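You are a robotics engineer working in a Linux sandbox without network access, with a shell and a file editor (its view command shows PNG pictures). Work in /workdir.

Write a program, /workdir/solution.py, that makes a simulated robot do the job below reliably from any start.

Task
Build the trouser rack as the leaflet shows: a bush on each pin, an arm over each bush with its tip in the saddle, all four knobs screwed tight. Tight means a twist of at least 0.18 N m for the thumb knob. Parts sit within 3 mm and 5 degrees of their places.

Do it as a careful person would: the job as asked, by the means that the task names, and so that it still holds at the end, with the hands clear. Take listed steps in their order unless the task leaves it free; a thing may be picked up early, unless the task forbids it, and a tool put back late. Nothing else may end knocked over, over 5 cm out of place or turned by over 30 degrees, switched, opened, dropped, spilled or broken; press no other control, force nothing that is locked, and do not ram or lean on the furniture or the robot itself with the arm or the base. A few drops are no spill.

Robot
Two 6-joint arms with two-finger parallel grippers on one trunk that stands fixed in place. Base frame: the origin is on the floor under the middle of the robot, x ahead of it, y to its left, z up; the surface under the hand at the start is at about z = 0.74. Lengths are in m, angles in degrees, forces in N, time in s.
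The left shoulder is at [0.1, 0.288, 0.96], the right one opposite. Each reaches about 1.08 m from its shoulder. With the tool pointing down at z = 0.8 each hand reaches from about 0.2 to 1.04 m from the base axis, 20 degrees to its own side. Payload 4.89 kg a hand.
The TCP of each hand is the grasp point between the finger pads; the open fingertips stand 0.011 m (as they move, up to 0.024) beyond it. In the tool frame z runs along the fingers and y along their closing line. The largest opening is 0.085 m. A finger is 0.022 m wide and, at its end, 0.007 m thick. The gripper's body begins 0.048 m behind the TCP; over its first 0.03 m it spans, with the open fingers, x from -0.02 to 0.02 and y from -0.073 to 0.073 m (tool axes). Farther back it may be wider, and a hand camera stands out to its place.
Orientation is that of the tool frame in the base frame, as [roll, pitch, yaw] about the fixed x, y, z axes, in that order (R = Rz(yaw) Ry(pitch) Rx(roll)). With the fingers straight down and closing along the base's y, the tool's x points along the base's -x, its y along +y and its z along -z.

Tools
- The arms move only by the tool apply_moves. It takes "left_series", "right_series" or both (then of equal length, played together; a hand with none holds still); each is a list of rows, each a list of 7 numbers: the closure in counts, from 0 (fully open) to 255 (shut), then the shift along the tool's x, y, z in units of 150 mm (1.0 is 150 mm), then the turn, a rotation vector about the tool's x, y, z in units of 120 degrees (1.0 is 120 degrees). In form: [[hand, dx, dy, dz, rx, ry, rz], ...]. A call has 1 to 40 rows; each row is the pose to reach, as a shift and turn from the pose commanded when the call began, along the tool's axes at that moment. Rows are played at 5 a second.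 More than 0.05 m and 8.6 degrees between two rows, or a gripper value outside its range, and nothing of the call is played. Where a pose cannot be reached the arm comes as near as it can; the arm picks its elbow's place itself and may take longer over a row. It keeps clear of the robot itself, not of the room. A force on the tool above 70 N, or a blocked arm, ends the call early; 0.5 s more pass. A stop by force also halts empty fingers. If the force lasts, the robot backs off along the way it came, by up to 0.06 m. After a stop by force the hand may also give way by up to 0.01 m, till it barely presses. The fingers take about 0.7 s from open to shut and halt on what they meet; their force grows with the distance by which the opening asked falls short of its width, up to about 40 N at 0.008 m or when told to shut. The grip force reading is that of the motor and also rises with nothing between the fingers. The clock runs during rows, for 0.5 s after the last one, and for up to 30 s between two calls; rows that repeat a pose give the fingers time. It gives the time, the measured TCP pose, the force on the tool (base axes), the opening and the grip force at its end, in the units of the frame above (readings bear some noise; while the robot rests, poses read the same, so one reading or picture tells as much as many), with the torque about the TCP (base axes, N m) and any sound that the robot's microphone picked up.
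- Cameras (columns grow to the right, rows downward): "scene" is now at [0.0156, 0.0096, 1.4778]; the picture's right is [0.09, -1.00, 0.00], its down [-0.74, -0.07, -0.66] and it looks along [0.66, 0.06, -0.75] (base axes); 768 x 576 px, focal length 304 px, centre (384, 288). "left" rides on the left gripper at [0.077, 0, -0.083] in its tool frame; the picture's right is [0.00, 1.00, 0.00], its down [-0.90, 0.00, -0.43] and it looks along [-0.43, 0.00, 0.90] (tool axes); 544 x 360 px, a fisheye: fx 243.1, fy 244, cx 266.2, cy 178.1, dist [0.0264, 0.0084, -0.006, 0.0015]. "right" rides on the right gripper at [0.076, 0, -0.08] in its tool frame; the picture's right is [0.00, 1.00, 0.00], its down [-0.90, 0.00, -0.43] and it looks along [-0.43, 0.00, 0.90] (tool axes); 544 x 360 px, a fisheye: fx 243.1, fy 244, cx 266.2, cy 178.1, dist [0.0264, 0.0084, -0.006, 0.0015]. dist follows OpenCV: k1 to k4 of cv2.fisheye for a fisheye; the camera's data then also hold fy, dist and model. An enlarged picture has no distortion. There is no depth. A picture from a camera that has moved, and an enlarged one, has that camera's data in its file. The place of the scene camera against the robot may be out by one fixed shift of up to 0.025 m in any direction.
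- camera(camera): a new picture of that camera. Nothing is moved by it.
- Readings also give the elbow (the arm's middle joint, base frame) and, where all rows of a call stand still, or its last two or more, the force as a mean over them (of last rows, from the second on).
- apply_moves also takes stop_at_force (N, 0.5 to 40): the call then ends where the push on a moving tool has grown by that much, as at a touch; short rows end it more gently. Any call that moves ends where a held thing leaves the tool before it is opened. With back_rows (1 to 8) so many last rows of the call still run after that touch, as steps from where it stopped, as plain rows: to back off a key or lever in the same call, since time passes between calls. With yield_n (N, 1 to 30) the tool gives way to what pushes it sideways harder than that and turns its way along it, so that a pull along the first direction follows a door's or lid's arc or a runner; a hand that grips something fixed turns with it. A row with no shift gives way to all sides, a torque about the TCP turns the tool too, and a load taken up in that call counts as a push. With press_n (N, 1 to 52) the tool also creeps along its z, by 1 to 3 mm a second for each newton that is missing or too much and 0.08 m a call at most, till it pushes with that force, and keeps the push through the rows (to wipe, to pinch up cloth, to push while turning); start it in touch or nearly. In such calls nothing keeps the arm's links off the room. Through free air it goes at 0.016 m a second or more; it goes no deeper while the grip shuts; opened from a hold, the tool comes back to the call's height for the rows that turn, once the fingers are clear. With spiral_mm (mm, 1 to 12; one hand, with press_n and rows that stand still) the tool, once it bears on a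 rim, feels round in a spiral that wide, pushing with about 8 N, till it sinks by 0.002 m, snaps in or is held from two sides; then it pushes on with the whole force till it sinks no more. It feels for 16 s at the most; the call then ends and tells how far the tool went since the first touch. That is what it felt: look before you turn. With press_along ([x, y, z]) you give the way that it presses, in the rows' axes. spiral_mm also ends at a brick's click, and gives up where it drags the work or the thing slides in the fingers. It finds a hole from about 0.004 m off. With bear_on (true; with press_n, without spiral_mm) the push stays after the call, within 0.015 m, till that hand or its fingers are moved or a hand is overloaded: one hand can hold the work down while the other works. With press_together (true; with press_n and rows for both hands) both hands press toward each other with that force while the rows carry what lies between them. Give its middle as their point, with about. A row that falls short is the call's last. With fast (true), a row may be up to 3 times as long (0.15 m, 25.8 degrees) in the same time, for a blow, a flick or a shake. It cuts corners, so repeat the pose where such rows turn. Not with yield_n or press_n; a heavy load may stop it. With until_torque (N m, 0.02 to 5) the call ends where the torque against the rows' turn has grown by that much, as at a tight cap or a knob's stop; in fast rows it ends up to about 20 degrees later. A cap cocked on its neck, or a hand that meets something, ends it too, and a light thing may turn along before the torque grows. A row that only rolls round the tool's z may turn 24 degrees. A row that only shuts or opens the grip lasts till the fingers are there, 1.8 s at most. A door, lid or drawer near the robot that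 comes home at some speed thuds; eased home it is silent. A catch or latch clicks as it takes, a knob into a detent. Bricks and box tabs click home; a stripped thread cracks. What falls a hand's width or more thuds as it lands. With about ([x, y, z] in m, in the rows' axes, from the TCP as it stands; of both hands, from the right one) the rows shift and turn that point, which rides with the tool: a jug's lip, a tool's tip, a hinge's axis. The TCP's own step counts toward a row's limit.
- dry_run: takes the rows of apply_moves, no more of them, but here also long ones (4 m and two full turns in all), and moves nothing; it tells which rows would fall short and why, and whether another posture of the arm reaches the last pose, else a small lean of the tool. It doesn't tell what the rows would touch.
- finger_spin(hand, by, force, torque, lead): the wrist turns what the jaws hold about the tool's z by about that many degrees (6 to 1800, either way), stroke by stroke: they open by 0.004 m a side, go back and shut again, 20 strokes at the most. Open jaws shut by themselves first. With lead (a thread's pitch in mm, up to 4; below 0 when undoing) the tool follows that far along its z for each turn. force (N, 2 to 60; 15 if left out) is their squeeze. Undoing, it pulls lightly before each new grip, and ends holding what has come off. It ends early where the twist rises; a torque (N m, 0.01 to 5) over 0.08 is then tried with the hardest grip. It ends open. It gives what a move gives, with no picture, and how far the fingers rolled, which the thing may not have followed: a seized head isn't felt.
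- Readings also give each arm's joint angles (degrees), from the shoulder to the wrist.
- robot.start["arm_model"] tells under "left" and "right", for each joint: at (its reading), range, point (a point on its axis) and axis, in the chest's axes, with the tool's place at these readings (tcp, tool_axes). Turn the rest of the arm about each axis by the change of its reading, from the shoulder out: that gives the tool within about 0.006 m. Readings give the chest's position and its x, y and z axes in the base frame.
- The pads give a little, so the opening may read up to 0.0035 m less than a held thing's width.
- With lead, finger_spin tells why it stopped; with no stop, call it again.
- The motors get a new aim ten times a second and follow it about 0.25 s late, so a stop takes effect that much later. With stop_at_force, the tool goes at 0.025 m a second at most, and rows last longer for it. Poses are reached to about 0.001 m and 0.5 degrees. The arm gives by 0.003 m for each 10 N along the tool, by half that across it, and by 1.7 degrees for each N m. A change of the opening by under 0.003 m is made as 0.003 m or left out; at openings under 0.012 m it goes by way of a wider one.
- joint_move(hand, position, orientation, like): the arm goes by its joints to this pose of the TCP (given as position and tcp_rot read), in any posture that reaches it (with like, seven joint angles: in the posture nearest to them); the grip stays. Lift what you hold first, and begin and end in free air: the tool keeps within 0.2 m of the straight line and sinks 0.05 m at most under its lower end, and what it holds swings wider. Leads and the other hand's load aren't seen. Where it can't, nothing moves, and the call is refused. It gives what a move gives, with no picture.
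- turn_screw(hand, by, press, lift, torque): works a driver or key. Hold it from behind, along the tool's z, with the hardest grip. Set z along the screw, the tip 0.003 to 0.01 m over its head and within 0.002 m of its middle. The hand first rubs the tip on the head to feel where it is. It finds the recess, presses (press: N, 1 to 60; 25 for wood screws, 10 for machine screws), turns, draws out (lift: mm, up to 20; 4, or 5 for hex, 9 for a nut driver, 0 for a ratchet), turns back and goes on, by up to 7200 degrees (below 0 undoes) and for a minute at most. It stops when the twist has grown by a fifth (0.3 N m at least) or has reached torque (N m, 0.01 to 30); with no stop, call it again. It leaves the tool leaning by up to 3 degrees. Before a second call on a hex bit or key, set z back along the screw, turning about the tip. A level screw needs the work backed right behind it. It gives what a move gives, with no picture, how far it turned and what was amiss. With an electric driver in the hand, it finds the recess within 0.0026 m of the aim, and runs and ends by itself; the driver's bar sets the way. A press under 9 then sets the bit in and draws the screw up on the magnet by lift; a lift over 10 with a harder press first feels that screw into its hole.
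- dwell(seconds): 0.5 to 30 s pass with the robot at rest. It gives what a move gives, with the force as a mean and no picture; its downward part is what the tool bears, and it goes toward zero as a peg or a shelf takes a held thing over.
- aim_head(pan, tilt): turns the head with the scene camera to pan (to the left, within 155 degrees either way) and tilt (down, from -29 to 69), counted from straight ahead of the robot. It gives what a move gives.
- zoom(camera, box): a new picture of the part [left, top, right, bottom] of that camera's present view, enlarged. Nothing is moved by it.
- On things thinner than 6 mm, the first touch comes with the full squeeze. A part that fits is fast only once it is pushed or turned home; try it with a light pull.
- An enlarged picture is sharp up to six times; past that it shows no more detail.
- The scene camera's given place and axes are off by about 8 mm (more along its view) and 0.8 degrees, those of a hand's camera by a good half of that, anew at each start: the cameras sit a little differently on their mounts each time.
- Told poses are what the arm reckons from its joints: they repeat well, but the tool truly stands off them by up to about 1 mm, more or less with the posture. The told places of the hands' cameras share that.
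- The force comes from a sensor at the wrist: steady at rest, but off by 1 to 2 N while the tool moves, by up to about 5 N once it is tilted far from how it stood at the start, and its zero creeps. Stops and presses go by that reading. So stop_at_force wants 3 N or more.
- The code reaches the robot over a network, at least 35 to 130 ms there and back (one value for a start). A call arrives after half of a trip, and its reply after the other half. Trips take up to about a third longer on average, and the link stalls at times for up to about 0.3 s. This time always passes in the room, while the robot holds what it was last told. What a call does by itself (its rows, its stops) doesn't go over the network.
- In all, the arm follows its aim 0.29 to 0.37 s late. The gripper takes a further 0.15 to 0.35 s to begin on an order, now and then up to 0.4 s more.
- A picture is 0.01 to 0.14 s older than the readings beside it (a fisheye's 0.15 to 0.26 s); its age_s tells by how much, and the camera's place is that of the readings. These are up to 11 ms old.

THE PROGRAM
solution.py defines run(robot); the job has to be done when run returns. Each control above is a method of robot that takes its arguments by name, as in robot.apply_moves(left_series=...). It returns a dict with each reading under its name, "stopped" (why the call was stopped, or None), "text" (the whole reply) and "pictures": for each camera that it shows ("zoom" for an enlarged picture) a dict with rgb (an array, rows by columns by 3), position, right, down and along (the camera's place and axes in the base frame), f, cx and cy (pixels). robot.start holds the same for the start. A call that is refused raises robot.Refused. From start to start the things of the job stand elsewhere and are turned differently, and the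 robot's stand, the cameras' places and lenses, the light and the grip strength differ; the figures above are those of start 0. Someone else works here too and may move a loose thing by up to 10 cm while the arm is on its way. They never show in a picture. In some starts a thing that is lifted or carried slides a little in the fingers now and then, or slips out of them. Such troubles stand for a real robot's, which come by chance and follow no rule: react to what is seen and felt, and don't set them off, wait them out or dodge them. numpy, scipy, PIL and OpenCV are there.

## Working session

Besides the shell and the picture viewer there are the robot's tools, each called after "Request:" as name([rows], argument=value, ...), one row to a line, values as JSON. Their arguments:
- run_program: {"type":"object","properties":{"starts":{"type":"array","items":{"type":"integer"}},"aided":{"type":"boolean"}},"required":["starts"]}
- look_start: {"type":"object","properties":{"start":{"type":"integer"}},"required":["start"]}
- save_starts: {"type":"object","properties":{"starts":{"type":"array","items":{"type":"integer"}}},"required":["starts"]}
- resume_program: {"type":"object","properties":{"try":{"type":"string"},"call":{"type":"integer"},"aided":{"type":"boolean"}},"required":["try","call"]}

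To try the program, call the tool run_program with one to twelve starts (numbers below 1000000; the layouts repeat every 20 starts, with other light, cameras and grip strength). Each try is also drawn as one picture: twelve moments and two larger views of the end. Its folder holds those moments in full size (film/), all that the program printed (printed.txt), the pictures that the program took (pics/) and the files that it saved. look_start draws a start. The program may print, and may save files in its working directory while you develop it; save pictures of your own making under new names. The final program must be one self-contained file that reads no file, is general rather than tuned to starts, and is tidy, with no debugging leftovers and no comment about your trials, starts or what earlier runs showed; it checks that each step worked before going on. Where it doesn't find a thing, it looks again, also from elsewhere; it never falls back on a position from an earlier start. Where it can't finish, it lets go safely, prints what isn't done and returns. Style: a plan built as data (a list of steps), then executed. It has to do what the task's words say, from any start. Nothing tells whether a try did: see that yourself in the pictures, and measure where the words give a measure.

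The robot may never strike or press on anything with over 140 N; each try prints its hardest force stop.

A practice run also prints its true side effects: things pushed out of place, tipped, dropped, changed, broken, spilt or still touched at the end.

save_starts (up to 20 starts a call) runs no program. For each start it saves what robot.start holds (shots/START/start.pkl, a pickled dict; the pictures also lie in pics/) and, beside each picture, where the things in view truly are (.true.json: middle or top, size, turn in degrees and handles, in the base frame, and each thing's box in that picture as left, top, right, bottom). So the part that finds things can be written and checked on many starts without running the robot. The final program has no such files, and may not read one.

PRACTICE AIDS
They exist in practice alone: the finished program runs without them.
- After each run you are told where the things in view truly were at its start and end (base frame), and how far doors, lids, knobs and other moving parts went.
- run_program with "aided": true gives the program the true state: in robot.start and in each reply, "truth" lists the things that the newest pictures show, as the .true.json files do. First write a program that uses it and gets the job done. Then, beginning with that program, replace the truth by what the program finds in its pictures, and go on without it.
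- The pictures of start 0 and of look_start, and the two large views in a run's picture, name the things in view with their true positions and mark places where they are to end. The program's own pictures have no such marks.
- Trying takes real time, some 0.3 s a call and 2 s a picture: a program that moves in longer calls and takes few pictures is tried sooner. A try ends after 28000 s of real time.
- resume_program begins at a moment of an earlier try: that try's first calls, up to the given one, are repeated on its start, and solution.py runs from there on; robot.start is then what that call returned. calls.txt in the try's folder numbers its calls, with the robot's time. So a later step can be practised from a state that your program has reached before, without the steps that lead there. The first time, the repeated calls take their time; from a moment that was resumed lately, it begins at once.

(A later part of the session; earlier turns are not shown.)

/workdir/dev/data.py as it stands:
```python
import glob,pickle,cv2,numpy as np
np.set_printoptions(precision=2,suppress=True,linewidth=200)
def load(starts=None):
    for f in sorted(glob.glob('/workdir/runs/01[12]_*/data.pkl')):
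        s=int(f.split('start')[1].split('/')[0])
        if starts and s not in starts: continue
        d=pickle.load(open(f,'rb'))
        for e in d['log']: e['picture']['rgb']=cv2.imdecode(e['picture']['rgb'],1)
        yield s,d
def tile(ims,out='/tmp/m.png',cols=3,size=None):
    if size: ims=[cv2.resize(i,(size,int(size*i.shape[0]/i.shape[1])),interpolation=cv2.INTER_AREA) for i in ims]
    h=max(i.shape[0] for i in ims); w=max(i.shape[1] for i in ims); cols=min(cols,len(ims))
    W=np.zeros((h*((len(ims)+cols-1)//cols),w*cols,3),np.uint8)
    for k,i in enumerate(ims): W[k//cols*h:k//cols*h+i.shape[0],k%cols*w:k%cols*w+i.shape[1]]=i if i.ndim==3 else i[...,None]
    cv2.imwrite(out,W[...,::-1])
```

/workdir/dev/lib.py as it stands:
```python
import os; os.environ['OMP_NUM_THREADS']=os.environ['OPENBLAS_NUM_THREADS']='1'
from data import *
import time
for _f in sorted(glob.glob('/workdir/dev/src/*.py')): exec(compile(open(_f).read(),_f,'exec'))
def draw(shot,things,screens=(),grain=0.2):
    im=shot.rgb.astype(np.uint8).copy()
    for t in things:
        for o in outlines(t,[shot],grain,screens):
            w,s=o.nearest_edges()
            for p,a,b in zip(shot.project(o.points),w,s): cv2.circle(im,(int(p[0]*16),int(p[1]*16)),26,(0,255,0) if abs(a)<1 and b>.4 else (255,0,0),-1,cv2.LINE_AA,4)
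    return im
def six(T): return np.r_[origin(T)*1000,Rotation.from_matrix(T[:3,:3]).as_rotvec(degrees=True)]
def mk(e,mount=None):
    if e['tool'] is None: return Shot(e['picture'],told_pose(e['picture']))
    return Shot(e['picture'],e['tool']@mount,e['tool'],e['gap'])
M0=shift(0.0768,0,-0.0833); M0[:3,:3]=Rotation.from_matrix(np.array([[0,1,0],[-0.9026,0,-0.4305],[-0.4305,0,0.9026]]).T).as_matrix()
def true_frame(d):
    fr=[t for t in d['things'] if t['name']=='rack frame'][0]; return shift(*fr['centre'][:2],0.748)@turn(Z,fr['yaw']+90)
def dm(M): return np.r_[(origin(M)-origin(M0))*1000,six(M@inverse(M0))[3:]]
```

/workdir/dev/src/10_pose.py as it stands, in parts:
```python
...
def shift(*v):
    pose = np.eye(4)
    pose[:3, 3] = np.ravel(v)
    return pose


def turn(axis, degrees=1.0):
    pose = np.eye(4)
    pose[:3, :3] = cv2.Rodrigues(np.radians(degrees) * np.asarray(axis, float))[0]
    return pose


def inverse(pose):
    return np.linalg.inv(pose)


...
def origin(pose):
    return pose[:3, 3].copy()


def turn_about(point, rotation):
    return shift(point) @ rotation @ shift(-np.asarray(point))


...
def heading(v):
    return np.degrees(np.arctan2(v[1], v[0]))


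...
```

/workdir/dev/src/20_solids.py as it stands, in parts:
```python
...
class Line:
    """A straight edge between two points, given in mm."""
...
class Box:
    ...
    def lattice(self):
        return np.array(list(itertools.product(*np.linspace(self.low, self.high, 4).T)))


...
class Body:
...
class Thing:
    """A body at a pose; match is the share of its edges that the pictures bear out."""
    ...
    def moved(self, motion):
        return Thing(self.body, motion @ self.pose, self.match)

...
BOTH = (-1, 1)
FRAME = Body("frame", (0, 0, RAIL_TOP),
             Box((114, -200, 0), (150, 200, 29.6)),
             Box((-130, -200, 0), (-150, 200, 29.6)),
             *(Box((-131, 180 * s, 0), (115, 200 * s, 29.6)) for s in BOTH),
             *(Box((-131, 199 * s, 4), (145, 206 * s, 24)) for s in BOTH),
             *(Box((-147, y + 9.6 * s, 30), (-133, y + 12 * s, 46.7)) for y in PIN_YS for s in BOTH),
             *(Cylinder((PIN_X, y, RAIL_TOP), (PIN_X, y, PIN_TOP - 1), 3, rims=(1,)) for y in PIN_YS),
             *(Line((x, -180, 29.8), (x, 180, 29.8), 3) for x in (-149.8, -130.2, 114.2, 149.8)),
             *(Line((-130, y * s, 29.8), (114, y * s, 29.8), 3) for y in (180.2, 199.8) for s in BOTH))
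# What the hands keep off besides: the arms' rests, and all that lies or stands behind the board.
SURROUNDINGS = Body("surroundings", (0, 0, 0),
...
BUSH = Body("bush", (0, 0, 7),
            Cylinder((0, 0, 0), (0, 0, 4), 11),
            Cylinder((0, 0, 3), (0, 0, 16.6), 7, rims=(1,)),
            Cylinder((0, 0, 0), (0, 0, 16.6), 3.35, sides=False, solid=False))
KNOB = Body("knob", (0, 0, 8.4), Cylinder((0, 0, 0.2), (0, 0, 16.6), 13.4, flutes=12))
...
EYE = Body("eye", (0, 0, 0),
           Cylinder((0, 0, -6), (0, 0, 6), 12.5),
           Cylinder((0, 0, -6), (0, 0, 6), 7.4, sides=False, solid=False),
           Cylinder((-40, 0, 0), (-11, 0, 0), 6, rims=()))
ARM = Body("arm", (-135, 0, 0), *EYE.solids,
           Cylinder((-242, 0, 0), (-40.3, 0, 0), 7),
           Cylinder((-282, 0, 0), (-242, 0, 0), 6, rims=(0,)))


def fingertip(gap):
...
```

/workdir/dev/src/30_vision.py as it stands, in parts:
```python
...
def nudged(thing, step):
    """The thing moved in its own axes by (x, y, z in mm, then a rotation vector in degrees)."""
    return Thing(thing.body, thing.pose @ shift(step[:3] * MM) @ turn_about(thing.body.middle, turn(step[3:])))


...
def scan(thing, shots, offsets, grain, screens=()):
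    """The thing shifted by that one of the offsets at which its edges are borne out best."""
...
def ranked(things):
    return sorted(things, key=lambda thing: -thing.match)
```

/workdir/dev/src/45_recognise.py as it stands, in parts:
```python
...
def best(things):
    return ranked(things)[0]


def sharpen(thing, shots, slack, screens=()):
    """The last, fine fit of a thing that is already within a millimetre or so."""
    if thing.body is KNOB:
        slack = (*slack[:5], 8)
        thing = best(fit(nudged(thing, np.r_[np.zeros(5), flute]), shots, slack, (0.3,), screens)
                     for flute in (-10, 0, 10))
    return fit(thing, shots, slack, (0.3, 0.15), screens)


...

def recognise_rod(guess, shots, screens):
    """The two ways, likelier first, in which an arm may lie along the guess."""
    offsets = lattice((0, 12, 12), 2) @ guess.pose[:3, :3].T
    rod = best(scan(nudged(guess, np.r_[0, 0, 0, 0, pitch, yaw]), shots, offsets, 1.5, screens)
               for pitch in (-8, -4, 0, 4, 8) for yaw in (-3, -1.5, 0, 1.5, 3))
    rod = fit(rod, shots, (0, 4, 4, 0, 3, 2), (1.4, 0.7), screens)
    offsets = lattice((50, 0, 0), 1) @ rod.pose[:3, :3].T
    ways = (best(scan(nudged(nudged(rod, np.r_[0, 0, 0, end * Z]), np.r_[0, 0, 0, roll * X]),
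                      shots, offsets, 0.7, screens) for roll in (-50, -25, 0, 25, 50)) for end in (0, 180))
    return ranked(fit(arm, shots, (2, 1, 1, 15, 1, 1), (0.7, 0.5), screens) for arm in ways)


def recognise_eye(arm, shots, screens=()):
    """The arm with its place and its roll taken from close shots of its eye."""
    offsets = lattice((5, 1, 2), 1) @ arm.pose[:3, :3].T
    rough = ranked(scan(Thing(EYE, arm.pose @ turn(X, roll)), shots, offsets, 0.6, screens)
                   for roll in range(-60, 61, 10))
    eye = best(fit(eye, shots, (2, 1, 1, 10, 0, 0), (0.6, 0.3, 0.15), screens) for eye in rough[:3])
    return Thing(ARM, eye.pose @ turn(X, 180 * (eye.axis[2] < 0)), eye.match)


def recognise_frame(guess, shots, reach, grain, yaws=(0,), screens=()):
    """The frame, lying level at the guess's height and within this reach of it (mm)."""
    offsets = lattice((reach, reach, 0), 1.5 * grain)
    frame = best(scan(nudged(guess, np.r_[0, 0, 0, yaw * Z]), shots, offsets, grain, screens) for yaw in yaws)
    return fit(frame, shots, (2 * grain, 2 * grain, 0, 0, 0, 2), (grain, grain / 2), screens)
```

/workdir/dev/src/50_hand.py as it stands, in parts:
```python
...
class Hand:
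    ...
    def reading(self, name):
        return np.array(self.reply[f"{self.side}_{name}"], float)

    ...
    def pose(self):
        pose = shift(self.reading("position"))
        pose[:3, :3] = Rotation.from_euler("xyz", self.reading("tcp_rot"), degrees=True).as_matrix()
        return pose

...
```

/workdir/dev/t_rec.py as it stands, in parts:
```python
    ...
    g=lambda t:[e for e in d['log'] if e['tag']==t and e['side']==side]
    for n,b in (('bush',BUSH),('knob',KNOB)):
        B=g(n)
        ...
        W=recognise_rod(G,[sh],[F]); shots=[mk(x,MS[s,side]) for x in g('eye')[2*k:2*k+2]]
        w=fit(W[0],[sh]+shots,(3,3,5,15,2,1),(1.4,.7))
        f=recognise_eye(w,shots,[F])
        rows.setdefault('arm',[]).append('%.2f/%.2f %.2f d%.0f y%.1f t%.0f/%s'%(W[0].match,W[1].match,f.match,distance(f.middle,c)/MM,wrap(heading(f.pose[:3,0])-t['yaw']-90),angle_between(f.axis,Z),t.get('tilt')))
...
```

View /tmp/m.png

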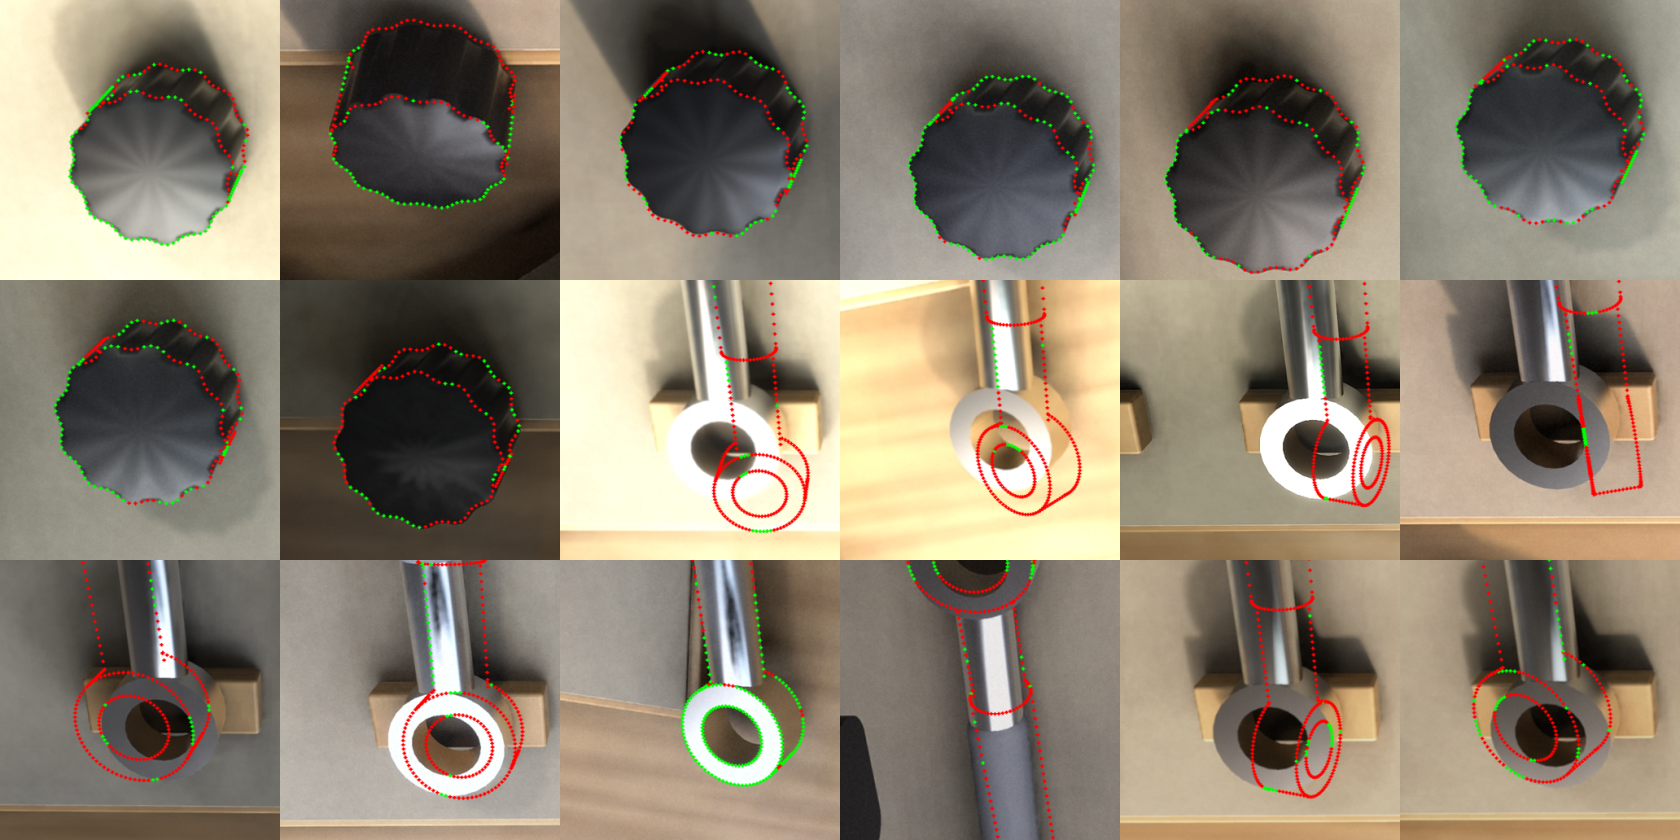

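```bash
cd /workdir/dev; python3 - <<'E'
p='src/45_recognise.py'; s=open(p).read()
a=s.index('def recognise_rod'); b=s.index('def recognise_frame')
s=s[:a]+'''def recognise_rod(guess, shots, screens):
    """The two ways, likelier first, in which an arm may lie along the guess."""
    axes = guess.pose[:3, :3].T
    rod = best(scan(spun(guess, yaw * Z), shots, lattice((0, 8, 0), 1) @ axes, 1.4, screens)
               for yaw in range(-4, 5))
    ways = (best(scan(spun(spun(rod, end * Z), roll * X), shots, lattice((50, 2, 0), 1) @ axes, 1.0, screens)
                 for roll in (-40, 0, 40)) for end in (0, 180))
    return ranked(ways)


def recognise_arm(guess, shots, screens):
    """The pose of an arm near the guess: first its eye, then the way that its rod runs from there."""
    eyes = (Thing(EYE, guess.pose @ turn(X, roll)) for roll in range(-60, 61, 20))
    rough = ranked(scan(eye, shots, lattice((10, 8, 16), 2), 1.0, screens) for eye in eyes)
    eye = best(fit(eye, shots, (3, 3, 3, 15, 3, 1), (1.0, 0.5, 0.25), screens) for eye in rough[:3])
    rods = (Thing(ROD, turn_about(eye.middle, turn(pitch * guess.pose[:3, 1])) @ eye.pose) for pitch in (-3, 0, 3))
    rod = best(fit(rod, shots, (0, 0, 0, 0, 3, 3), (1.4, 0.7, 0.35), screens) for rod in rods)
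    return Thing(ARM, rod.pose @ turn(X, 180 * (rod.axis[2] < 0)), min(eye.match, 1.5 * rod.match))


'''+s[b:]
s=s.replace("nudged(thing, np.r_[np.zeros(5), flute])","spun(thing, flute * Z)").replace("nudged(guess, np.r_[0, 0, 0, yaw * Z])","spun(guess, yaw * Z)")
s=s.replace('''def sharpen''','''def spun(thing, rotation):
    return nudged(thing, np.r_[0, 0, 0, rotation])


def sharpen''')
open(p,'w').write(s)
p='src/20_solids.py'; s=open(p).read()
s=s.replace('''rims=(0,)))
''','''rims=(0,)))
ROD = Body("arm", (0, 0, 0), *ARM.solids)     # an arm that turns about its eye
''')
open(p,'w').write(s)
p='t_rec.py'; s=open(p).read()
s=s.replace("(('bush',BUSH),('knob',KNOB))","()").replace("        w=fit(W[0],[sh]+shots,(3,3,5,15,2,1),(1.4,.7))\n        f=recognise_eye(w,shots,[F])","        f=recognise_arm(Thing(ARM,shift(origin(W[0].pose))@turn(Z,heading(W[0].pose[:3,0]))),shots+[sh],[F])")
open(p,'w').write(s)
E
python3 t_rec.py
```

```text
4 | arm | 0.34/0.28 0.42 d2 y0.6 t1/0 | 0.37/0.29 0.57 d1 y-0.2 t15/15 | 0.49/0.32 0.74 d1 y0.3 t0/0 | 0.46/0.32 0.72 d1 y0.4 t0/0
1 | arm | 0.38/0.34 0.20 d16 y0.3 t18/0 | 0.48/0.34 0.62 d1 y0.7 t1/0 | 0.41/0.40 0.67 d2 y0.5 t0/0 | 0.47/0.40 0.61 d1 y0.4 t1/0
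13 | arm | 0.34/0.30 0.68 d3 y-0.9 t0/0 | 0.47/0.34 0.67 d2 y-0.4 t15/15 | 0.35/0.31 0.63 d0 y0.4 t0/0 | 0.46/0.29 0.67 d1 y0.1 t2/2
14 | arm | 0.44/0.33 0.66 d2 y0.9 t1/0 | 0.47/0.34 0.67 d1 y0.7 t0/0 | 0.37/0.31 0.59 d2 y0.7 t1/0 | 0.37/0.36 0.19 d22 y-3.5 t28/46
17 | arm | 0.38/0.30 0.51 d1 y0.5 t1/0 | 0.40/0.30 0.57 d1 y0.5 t1/0 | 0.49/0.36 0.71 d1 y0.8 t1/0 | 0.34/0.28 0.57 d1 y0.3 t0/0
5 | arm | 0.33/0.31 0.67 d2 y-0.4 t1/0 | 0.42/0.30 0.69 d2 y-0.2 t15/15 | 0.47/0.33 0.69 d1 y0.2 t0/0 | 0.48/0.33 0.72 d1 y0.2 t0/0
7 | arm | 0.48/0.32 0.65 d2 y0.4 t1/0 | 0.45/0.35 0.65 d2 y1.7 t24/24 | 0.50/0.33 0.70 d2 y0.2 t0/0 | 0.51/0.35 0.72 d3 y0.4 t1/0
8 | arm | 0.46/0.32 0.63 d3 y-0.8 t0/0 | 0.42/0.33 0.65 d3 y-0.7 t2/2 | 0.45/0.31 0.74 d1 y0.4 t0/0 | 0.30/0.27 0.21 d18 y2.8 t27/0
9 | arm | 0.40/0.31 0.61 d2 y0.7 t0/0 | 0.31/0.28 0.62 d2 y0.8 t1/0 | 0.46/0.34 0.65 d2 y0.7 t1/0 | 0.32/0.30 0.66 d7 y3.3 t1/0
0.896432638168335
```

```bash
cd /workdir/dev
sed -i 's/lattice((10, 8, 16), 2)/lattice((24, 12, 14), 2)/' src/45_recognise.py; python3 t_rec.py | grep -E "^(1|14|8|9) |^[0-9]\."
cat > t_fr.py <<'E'
from lib import *
MS=pickle.load(open('mounts.pkl','rb'))
for s,d in load():
    F=true_frame(d); g=lambda t:[e for e in d['log'] if e['tag']==t]; t0=time.time()
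    err=lambda f:'%s %.2f'%(six(inverse(F)@f.pose)[[0,1,5]].round(1),f.match)
    f=recognise_frame(Thing(FRAME,shift(.58,0,.748)),[mk(g('scene')[0])],250,5,range(-30,31,3)); row=[err(f),'%.1fs'%(time.time()-t0)]
    for e in g('calhi')[::3]:
        sh=mk(e,MS[s,e['side']]); h=recognise_frame(f,[sh],50,3,(-4,-2,0,2,4)); h=recognise_frame(h,[sh],5,1); row.append(err(h))
    for e in g('pinwide')[2:]: row.append(err(recognise_frame(h,[mk(e,MS[s,e['side']])],8,.7,(-1,0,1))))
    print(s,*row,sep=' | ')
E
python3 t_fr.py; ls ../runs/007_start0; cat base.py | head -50; grep -n -i "torque\|stop" ../runs/007_start0/printed.txt | cut -c1-260 | tail -24; sed -n 14,24p ../runs/007_start0/calls.txt | cut -c1-200
```

```text
1 | arm | 0.38/0.34 0.61 d2 y0.7 t1/0 | 0.48/0.34 0.62 d1 y0.7 t1/0 | 0.41/0.40 0.67 d2 y0.5 t0/0 | 0.47/0.40 0.61 d1 y0.4 t1/0
14 | arm | 0.44/0.33 0.66 d2 y0.9 t1/0 | 0.47/0.34 0.67 d1 y0.7 t0/0 | 0.37/0.31 0.59 d2 y0.7 t1/0 | 0.37/0.36 0.56 d1 y-3.5 t46/46
8 | arm | 0.46/0.32 0.63 d3 y-0.8 t0/0 | 0.42/0.33 0.65 d3 y-0.7 t2/2 | 0.45/0.31 0.74 d1 y0.4 t0/0 | 0.30/0.27 0.74 d1 y0.4 t0/0
9 | arm | 0.40/0.31 0.61 d2 y0.7 t0/0 | 0.31/0.28 0.62 d2 y0.8 t1/0 | 0.46/0.34 0.65 d2 y0.7 t1/0 | 0.32/0.30 0.66 d7 y3.3 t1/0
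1.486130714416504
4 | [-54.3 -13.9  -0.9] 0.44 | 4.6s | [-35.1 -17.9  -0. ] 0.36 | [-34.2  -2.1   0. ] 0.44 | [-35.3  -1.9   0.2] 0.35 | [-34.9  -1.7   0.1] 0.31
1 | [-19.2   8.3  -0.5] 0.42 | 4.4s | [ 0.5 -0.1  0.6] 0.48 | [ 0.6 -1.2  0.4] 0.55 | [1.3 0.1 0.3] 0.37 | [ 1.7  1.7 -0.1] 0.43
13 | [20.2 19.3  0.3] 0.58 | 4.5s | [1.3 0.1 0.1] 0.45 | [-0.4 -1.2  0.4] 0.46 | [0.2 0.4 0.2] 0.41 | [ 0.8  2.8 -0.6] 0.39
14 | [-0.   2.6  1.4] 0.65 | 4.4s | [-1.   1.3 -0. ] 0.44 | [ 1.6 -0.2  0.8] 0.42 | [-2.4 -1.9  1.5] 0.44 | [-0.4 -1.7  1.2] 0.38
17 | [-0.8 -2.2 -0.4] 0.62 | 4.6s | [ 3.   2.5 -0.8] 0.28 | [ 0.6 -1.5  0.4] 0.39 | [1.1 1.2 0.3] 0.43 | [ 1.8  1.3 -0.2] 0.34
5 | [-44.  -18.3   0.2] 0.48 | 4.5s | [-0.1 -1.4  0.2] 0.52 | [ 0.3 -0.9  0.5] 0.51 | [0.1 0.2 0.2] 0.54 | [ 0.7 -0.7 -0. ] 0.45
7 | [-0.4 18.2  1. ] 0.57 | 4.7s | [-0.2  2.  -0.5] 0.40 | [-0.5 -1.6  0.6] 0.40 | [ 0.2 -0.9  0.2] 0.50 | [ 1.7  1.1 -0.5] 0.45
8 | [-6.4  0.3  0.3] 0.56 | 4.6s | [ 1.1  2.3 -0.5] 0.34 | [-0.7 -1.6  0.7] 0.46 | [ 0.4 -0.4  0.3] 0.41 | [ 1.3  0.9 -0. ] 0.40
9 | [ 5.8 14.   0.1] 0.62 | 4.9s | [0.8 0.6 0.2] 0.39 | [ 0.6 -0.1  0.6] 0.54 | [ 0.3 -0.4  0.7] 0.42 | [-1.7 -2.1  1.3] 0.34
calls.txt
film
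film.png
printed.txt
solution.py
import numpy as np, cv2, pickle, time
from scipy.spatial.transform import Rotation as Rot

def down(yaw=0.0):
    return Rot.from_euler('z', yaw, degrees=True).as_matrix() @ np.diag([-1.0, 1.0, -1.0])

class H:
    def __init__(s, robot, side):
        s.r=robot; s.side=side; s.last=robot.start; s.grip=0
    @property
    def p(s): return np.array(s.last[s.side+'_position'])
    @property
    def R(s): return Rot.from_euler('xyz', s.last[s.side+'_tcp_rot'], degrees=True).as_matrix()
    def go(s, p, R=None, grip=None, step=0.045, hold=0, **kw):
        R0=s.R; R=R0 if R is None else R
        if grip is not None: s.grip=grip
        d=R0.T@(np.array(p)-s.p); rv=Rot.from_matrix(R0.T@R).as_rotvec(degrees=True)
        n=int(max(1,np.ceil(np.linalg.norm(d)/step),np.ceil(np.linalg.norm(rv)/8)))
        rows=[[s.grip,*(d*k/n/0.15),*(rv*k/n/120)] for k in range(1,n+1)]
        rows+= [rows[-1]]*hold
        s.last=s.r.apply_moves(**{s.side+'_series':[[float(v) for v in r] for r in rows]},**kw)
        return s.last

FX,FY,CX,CY=243.1,244.0,266.2,178.1
KD=np.array([0.0264,0.0084,-0.006,0.0015])
CAMP=np.array([0.0768,0,-0.0833])
CAMR=np.array([[0,1,0],[-0.9026,0,-0.4305],[-0.4305,0,0.9026]]).T
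def fish(v):
    v=np.atleast_2d(v); r=np.hypot(v[:,0],v[:,1]); th=np.arctan2(r,v[:,2])
    td=th*(1+KD[0]*th**2+KD[1]*th**4+KD[2]*th**6+KD[3]*th**8); k=td/np.maximum(r,1e-9)
    return np.c_[CX+FX*k*v[:,0],CY+FY*k*v[:,1]]
LOG=[]
def zoom_at(h,P,half,tag=''):
    v=CAMR.T@(h.R.T@(np.array(P)-h.p)-CAMP); c=fish(v)[0]; w=243*half/np.linalg.norm(v)
    return zoom_box(h,[c[0]-w,c[1]-w,c[0]+w,c[1]+w],tag)
def zoom_box(h,b,tag=''):
    b=[int(np.clip(round(b[0]),0,543)),int(np.clip(round(b[1]),0,359)),int(np.clip(round(b[2]),1,544)),int(np.clip(round(b[3]),1,360))]
    r=h.r.zoom(camera=h.side,box=b)
    LOG.append(dict(tag=tag,box=b,side=h.side,pic=r['pictures']['zoom'],p=h.p,R=h.R,gap=h.last[h.side+'_finger_gap'],truth=r.get('truth')))
    return LOG[-1]
def save(): pickle.dump(LOG,open('log.pkl','wb'))
def tilt(yaw,pitch,roll=0): return down(yaw)@Rot.from_euler('yx',[pitch,roll],degrees=True).as_matrix()
def view(h,P,R,d=0.06,x=0.03):
    h.go(np.array(P)-R@np.array([x,0,d]),R,hold=1)
25:turn 148.9 [132.1 135.   71.5] -10.8 [0.4, 1.3, 0.6] -0.08 0.0266 stopped in row 10 (left hand): the torque grew by the amount asked; the commanded pose is 
14 15.7 s apply_moves
15 15.8 s zoom
16 17.9 s apply_moves
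17 17.9 s zoom
18 19.2 s apply_moves
19 20.4 s apply_moves
20 20.4 s zoom
21 21.3 s apply_moves
22 23.1 s apply_moves
23 24.0 s apply_moves
24 24.9 s apply_moves
```

```bash
cd /workdir/dev; tail -22 ../runs/007_start0/solution.py | cut -c1-260; sed -n '20,45p' ../runs/007_start0/printed.txt | cut -c1-220; python3 - <<'E'
import json,glob
for s in range(20):
    T=json.load(open(glob.glob(f'/workdir/shots/{s}/pics/*scene.true.json')[0]))
    T=T if isinstance(T,list) else T.get('things',T)
    print(s,[(t['name'][:5],t['centre'][:2],t.get('yaw')) for t in T if t['name'] in('rack frame','cream work board')])
E
```

```text
    robot.zoom(camera='scene',box=[int(u-k),int(w-k*.75),int(u+k),int(w+k*.75)])
def inhand(h,tag,x=0,z=0.02,half=0.035): zoom_at(h,h.p+h.R@[x,0,z],half,tag)
def run(robot):
    L=H(robot,'left'); t0=time.time()
    def rows(g,a,step=24):
        n=int(np.ceil(abs(a)/step)); return [[g,0,0,0,0,0,a*k/n/120] for k in range(1,n+1)]
    def call(tag,r,**k):
        L.last=robot.apply_moves(left_series=r,**k); x=L.last
        print(tag,x['clock'],(RF.T@(L.p-TF)*1000).round(1),x['left_joint angles'][-1],x['left_contact_force'],x['left_ft_torque'][2],x['left_finger_gap'],(x['stopped'] or '')[:90]); return x['stopped']
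    call('first',rows(255,160),press_n=3); tr(L,'knob')
    for i in range(10):
        call('back',[[125,0,0,0,0,0,0]]+rows(125,-330)+[[255,0,0,0,0,0,-330/120]])
        r=rows(255,330)
        for q in r: q[3]=q[6]*120/360*0.001/0.15
        s=call('turn',r,until_torque=0.12); tr(L,'knob')
        if s: break
    print(time.time()-t0)
    call('back',[[125,0,0,0,0,0,0]]+rows(125,-60)+[[255,0,0,0,0,0,-60/120]])
    for i in range(14):
        call('step',rows(255,5)*3)
        if abs(L.last['left_ft_torque'][2])>0.7: break
    tr(L,'knob'); rep(L,'end'); print(L.last['truth'][0])
    knob [132.1 135.3  55.5] -174.0 0
back 137.1 [132.5 135.2  73.1] 173.7 [0.3, 1.4, 0.4] 0.0 0.0274 
turn 141.0 [132.2 135.2  72.2] -156.3 [0.0, 1.3, -0.1] 0.03 0.0274 
    knob [132.1 135.3  55.5] -144.0 0
back 146.5 [132.3 135.1  72.1] 173.6 [-0.6, 0.9, 0.0] -0.02 0.0274 
turn 148.9 [132.1 135.   71.5] -10.8 [0.4, 1.3, 0.6] -0.08 0.0266 stopped in row 10 (left hand): the torque grew by the amount asked; the commanded pose is 
    knob [132.1 135.3  54.5] 32.0 0
235.66294479370117
back 152.0 [132.2 134.9  71.7] 55.2 [0.7, 0.8, 1.1] 0.04 0.0266 
step 153.4 [132.2 134.9  71.7] 50.4 [-0.8, 1.0, 1.8] 0.17 0.0266 
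step 154.7 [132.1 134.9  71.7] 45.6 [1.0, 0.8, 0.2] 0.18 0.0266 
step 156.0 [132.1 134.9  71.7] 40.6 [0.1, 0.5, 0.9] 0.26 0.0274 
step 157.3 [132.2 134.9  71.7] 35.7 [1.1, 1.2, 0.1] 0.27 0.0274 
step 158.7 [132.2 134.9  71.7] 30.9 [0.9, 1.6, 0.3] 0.37 0.0274 
step 160.0 [132.2 134.9  71.7] 25.8 [0.0, 0.6, 0.3] 0.38 0.0274 
step 161.3 [132.3 134.9  71.6] 21.0 [0.8, -0.4, 0.5] 0.38 0.0274 
step 162.6 [132.3 134.9  71.6] 16.1 [0.8, 0.1, 0.8] 0.36 0.0278 
step 163.9 [132.3 134.9  71.5] 11.0 [0.4, 2.1, 0.4] 0.34 0.0281 
step 165.2 [132.4 134.9  71.5] 5.8 [0.0, 1.5, 0.5] 0.29 0.0281 
step 166.6 [132.4 134.9  71.4] 0.5 [0.3, -0.2, 0.6] 0.13 0.0281 
step 167.9 [132.4 134.9  71.4] -4.8 [1.1, 0.2, 0.1] -0.03 0.0278 
step 169.2 [132.4 134.8  71.4] -9.2 [0.5, 1.0, 0.1] 0.24 0.0274 
step 170.5 [132.2 134.9  71.4] -13.9 [0.3, 0.7, 0.6] 0.37 0.0278 
    knob [132.1 135.3  54.5] 3.0 0
end 170.5 [132.2 134.9  71.4] [179.8, 0.2, 163.5] F [0.3, 0.7, 0.6] T [0.13, -0.16, 0.37] 0.0278 40.0 None []
{'name': 'rack frame', 'centre': [0.683, 0.115, 0.775], 'size': [0.412, 0.3, 0.054], 'yaw': -89.0, 'tilt': 0, 'foot_top_z': [0.748, 0.802]}
0 [('rack ', [0.682, 0.115], -89.0), ('cream', [0.682, 0.115], -89.0)]
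1 [('rack ', [0.532, -0.035], -90.0), ('cream', [0.532, -0.035], -90.0)]
2 [('rack ', [0.626, 0.061], -91.0), ('cream', [0.626, 0.061], -91.0)]
3 [('rack ', [0.525, 0.01], -90.0), ('cream', [0.525, 0.01], -90.0)]
4 [('rack ', [0.625, -0.04], -90.0), ('cream', [0.625, -0.04], -90.0)]
5 [('rack ', [0.525, -0.04], -90.0), ('cream', [0.525, -0.04], -90.0)]
6 [('rack ', [0.672, -0.038], -91.0), ('cream', [0.672, -0.038], -91.0)]
7 [('rack ', [0.625, 0.01], -90.0), ('cream', [0.625, 0.01], -90.0)]
8 [('rack ', [0.675, 0.01], -90.0), ('cream', [0.675, 0.01], -90.0)]
9 [('rack ', [0.642, -0.073], -83.0), ('cream', [0.627, -0.071], -89.0)]
10 [('rack ', [0.538, -0.035], -90.0)]
11 [('rack ', [0.526, -0.098], -89.0), ('cream', [0.526, -0.098], -89.0)]
12 [('rack ', [0.475, -0.04], -90.0)]
13 [('rack ', [0.625, 0.06], -90.0), ('cream', [0.625, 0.06], -90.0)]
14 [('rack ', [0.632, -0.014], -89.0), ('cream', [0.632, -0.014], -89.0)]
15 [('rack ', [0.589, 0.024], -90.0), ('cream', [0.589, 0.024], -90.0)]
16 [('rack ', [0.675, 0.06], -90.0), ('cream', [0.675, 0.06], -90.0)]
17 [('rack ', [0.679, -0.052], -89.0), ('cream', [0.679, -0.052], -89.0)]
18 [('rack ', [0.675, 0.01], -90.0), ('cream', [0.675, 0.01], -90.0)]
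19 [('rack ', [0.575, 0.01], -90.0), ('cream', [0.575, 0.01], -90.0)]
```

```bash
cd /workdir/dev; cat > t_fr.py <<'E'
from lib import *
MS=pickle.load(open('mounts.pkl','rb')); ims=[]
for s,d in load():
    F=true_frame(d); g=lambda t:[e for e in d['log'] if e['tag']==t]; row=[]
    err=lambda f:'%s %.2f'%(six(inverse(F)@f.pose)[[0,1,5]].round(2),f.match)
    for e in g('pinwide'):
        sh=mk(e,MS[s,e['side']]); t0=time.time()
        f=recognise_frame(Thing(FRAME,F),[sh],4,.4,np.arange(-1.5,1.6,.25)); row.append(err(f))
    if s in (14,9,13): ims.append(draw(sh,[f],grain=.3))
    print(s,*row,sep=' | ')
print(time.time()-t0); tile(ims)
E
python3 t_fr.py
```

```text
4 | [-2.31  2.27 -1.17] 0.43 | [ 0.89  0.73 -0.  ] 0.44 | [-0.34 -1.11  0.59] 0.43 | [-0.4  -2.24  0.7 ] 0.40
1 | [ 0.55  0.66 -0.41] 0.35 | [-0.27  3.48 -0.49] 0.35 | [ 2.01  1.6  -0.05] 0.44 | [ 1.75  1.77 -0.14] 0.43
13 | [ 0.92  0.71 -0.11] 0.53 | [ 0.73  0.75 -0.32] 0.49 | [0.19 0.45 0.18] 0.41 | [ 0.94  3.2  -0.75] 0.40
14 | [ 1.05 -0.06  0.49] 0.46 | [0.74 1.99 0.42] 0.55 | [-0.01  0.45  0.52] 0.45 | [1.53 1.85 0.  ] 0.45
17 | [ 0.87  0.02 -0.28] 0.42 | [2.55 1.64 0.17] 0.51 | [0.91 1.16 0.36] 0.44 | [ 0.36  1.13 -0.13] 0.37
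5 | [ 0.07  0.7  -0.37] 0.44 | [ 0.42 -0.81 -0.05] 0.44 | [0.07 0.16 0.15] 0.54 | [ 0.7   0.62 -0.1 ] 0.46
7 | [-1.01  1.54  0.02] 0.39 | [ 0.66  2.77 -0.27] 0.37 | [ 0.38 -0.78  0.16] 0.50 | [ 1.66  1.12 -0.47] 0.45
8 | [2.13 0.38 0.2 ] 0.47 | [1.99 0.47 0.23] 0.49 | [ 0.3  -0.43  0.3 ] 0.41 | [ 1.28  0.92 -0.06] 0.40
9 | [-2.75  2.32 -0.49] 0.35 | [-1.36  2.48 -0.4 ] 0.38 | [-1.42 -0.52  0.77] 0.38 | [-0.46 -1.54  1.07] 0.29
0.07914996147155762
```

View /tmp/m.png

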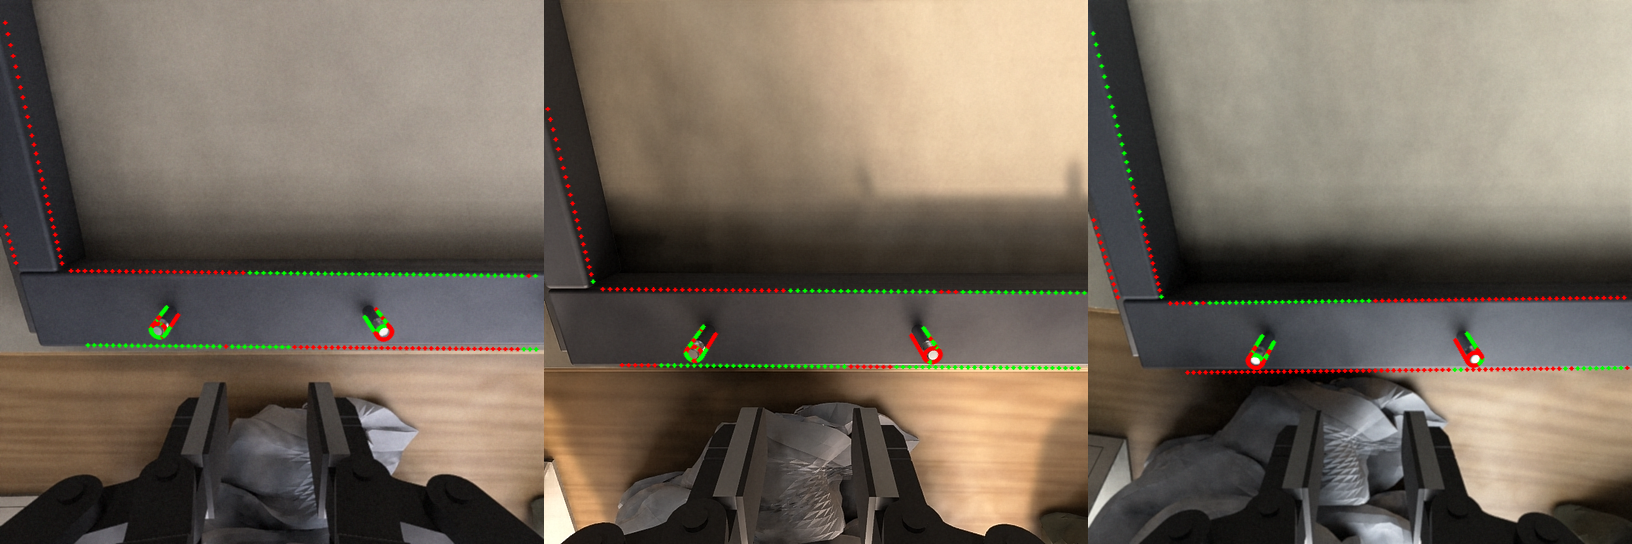

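```bash
cd /workdir/dev
python3 - <<'E'
p='src/20_solids.py'; s=open(p).read()
s=s.replace('''             *(Line((x, -180, 29.8), (x, 180, 29.8), 3) for x in (-149.8, -130.2, 114.2, 149.8)),
             *(Line((-130, y * s, 29.8), (114, y * s, 29.8), 3) for y in (180.2, 199.8) for s in BOTH))
''','''             *(Line((x, -180, z), (x, 180, z), 6) for x in (-149.5, -130.5, 114.5, 149.5) for z in (0, 29.5)),
             *(Line((-130, y, z), (114, y, z), 6) for y in (-199.5, -180.5, 180.5, 199.5) for z in (0, 29.5)))
''')
open(p,'w').write(s)
E
cat > t_fr.py <<'E'
from lib import *
MS=pickle.load(open('mounts.pkl','rb'))
for s,d in load():
    F=true_frame(d); g=lambda t:[e for e in d['log'] if e['tag']==t]; t0=time.time()
    err=lambda f:'%s %.2f'%(six(inverse(F)@f.pose)[[0,1,5]].round(0),f.match)
    f=recognise_frame(Thing(FRAME,shift(.58,0,.748)),[mk(g('scene')[0])],250,5,range(-30,31,3)); row=[err(f)]
    f=recognise_frame(f,[mk(g('scenez')[0])],40,3,(-2,0,2)); row.append(err(f))
    C=g('calhi')
    for k in (0,3):
        sh=[mk(e,MS[s,e['side']]) for e in C[k:k+3]]
        for S in (sh[:1],sh[:2]):
            h=recognise_frame(f,S,90,2,range(-3,4)); row.append(err(h))
    row.append(err(recognise_frame(f.moved(shift(.07,.09,0)),S,20,2,range(-3,4))))
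    print(s,*row,'%.1fs'%(time.time()-t0),sep=' | ')
E
python3 t_fr.py
```

```text
4 | [-15. -15.  -1.] 0.53 | [-15. -16.  -1.] 0.46 | [ 1. -0. -0.] 0.48 | [ 1.  0. -0.] 0.53 | [ 0. -1.  1.] 0.48 | [-0. -1.  0.] 0.49 | [36. 84. -3.] 0.10 | 6.9s
1 | [-19.   8.  -0.] 0.39 | [-32.   8.  -1.] 0.29 | [0. 1. 0.] 0.51 | [0. 1. 0.] 0.59 | [ 0. -1.  1.] 0.50 | [ 0. -1.  0.] 0.53 | [17. 89.  0.] 0.19 | 6.5s
13 | [20. 20.  0.] 0.54 | [20. 19.  0.] 0.45 | [ 1.  1. -0.] 0.42 | [ 1.  1. -0.] 0.47 | [ 0. -1.  1.] 0.50 | [ 0. -1.  0.] 0.48 | [ 71. 107.   1.] 0.09 | 6.6s
14 | [0. 1. 1.] 0.64 | [1. 1. 1.] 0.63 | [-1.  1. -0.] 0.56 | [-0.  0.  0.] 0.55 | [1. 0. 1.] 0.49 | [1. 0. 1.] 0.45 | [61. 86.  2.] 0.12 | 6.5s
17 | [-1. -3. -0.] 0.56 | [ 0. -7.  0.] 0.62 | [-0.  1. -0.] 0.37 | [1. 1. 0.] 0.40 | [-0. -1.  1.] 0.45 | [ 0. -1.  0.] 0.42 | [49. 86.  3.] 0.11 | 6.6s
5 | [-44. -19.   0.] 0.40 | [ -6. -20.  -0.] 0.54 | [-0. -1.  0.] 0.54 | [-0. -0.  0.] 0.53 | [ 0. -1.  0.] 0.51 | [-0.  0.  0.] 0.48 | [52. 87. -0.] 0.09 | 6.5s
7 | [-0. 23.  0.] 0.63 | [ 0. 23.  0.] 0.57 | [-1.  2. -0.] 0.38 | [ 0.  1. -0.] 0.47 | [-0. -1.  1.] 0.41 | [ 0. -1.  1.] 0.41 | [ 53. 100.  -2.] 0.10 | 7.0s
8 | [-6.  2.  0.] 0.50 | [-6.  4.  0.] 0.56 | [ 0.  2. -0.] 0.35 | [ 1.  2. -0.] 0.40 | [-0. -1.  1.] 0.47 | [-0. -0.  0.] 0.43 | [47. 91.  1.] 0.09 | 7.0s
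9 | [ 6. 13.  0.] 0.58 | [ 7. 12.  0.] 0.65 | [1. 0. 0.] 0.49 | [0. 1. 0.] 0.49 | [1. 0. 1.] 0.55 | [0. 1. 0.] 0.55 | [ 79. 103.  -3.] 0.06 | 7.8s
```

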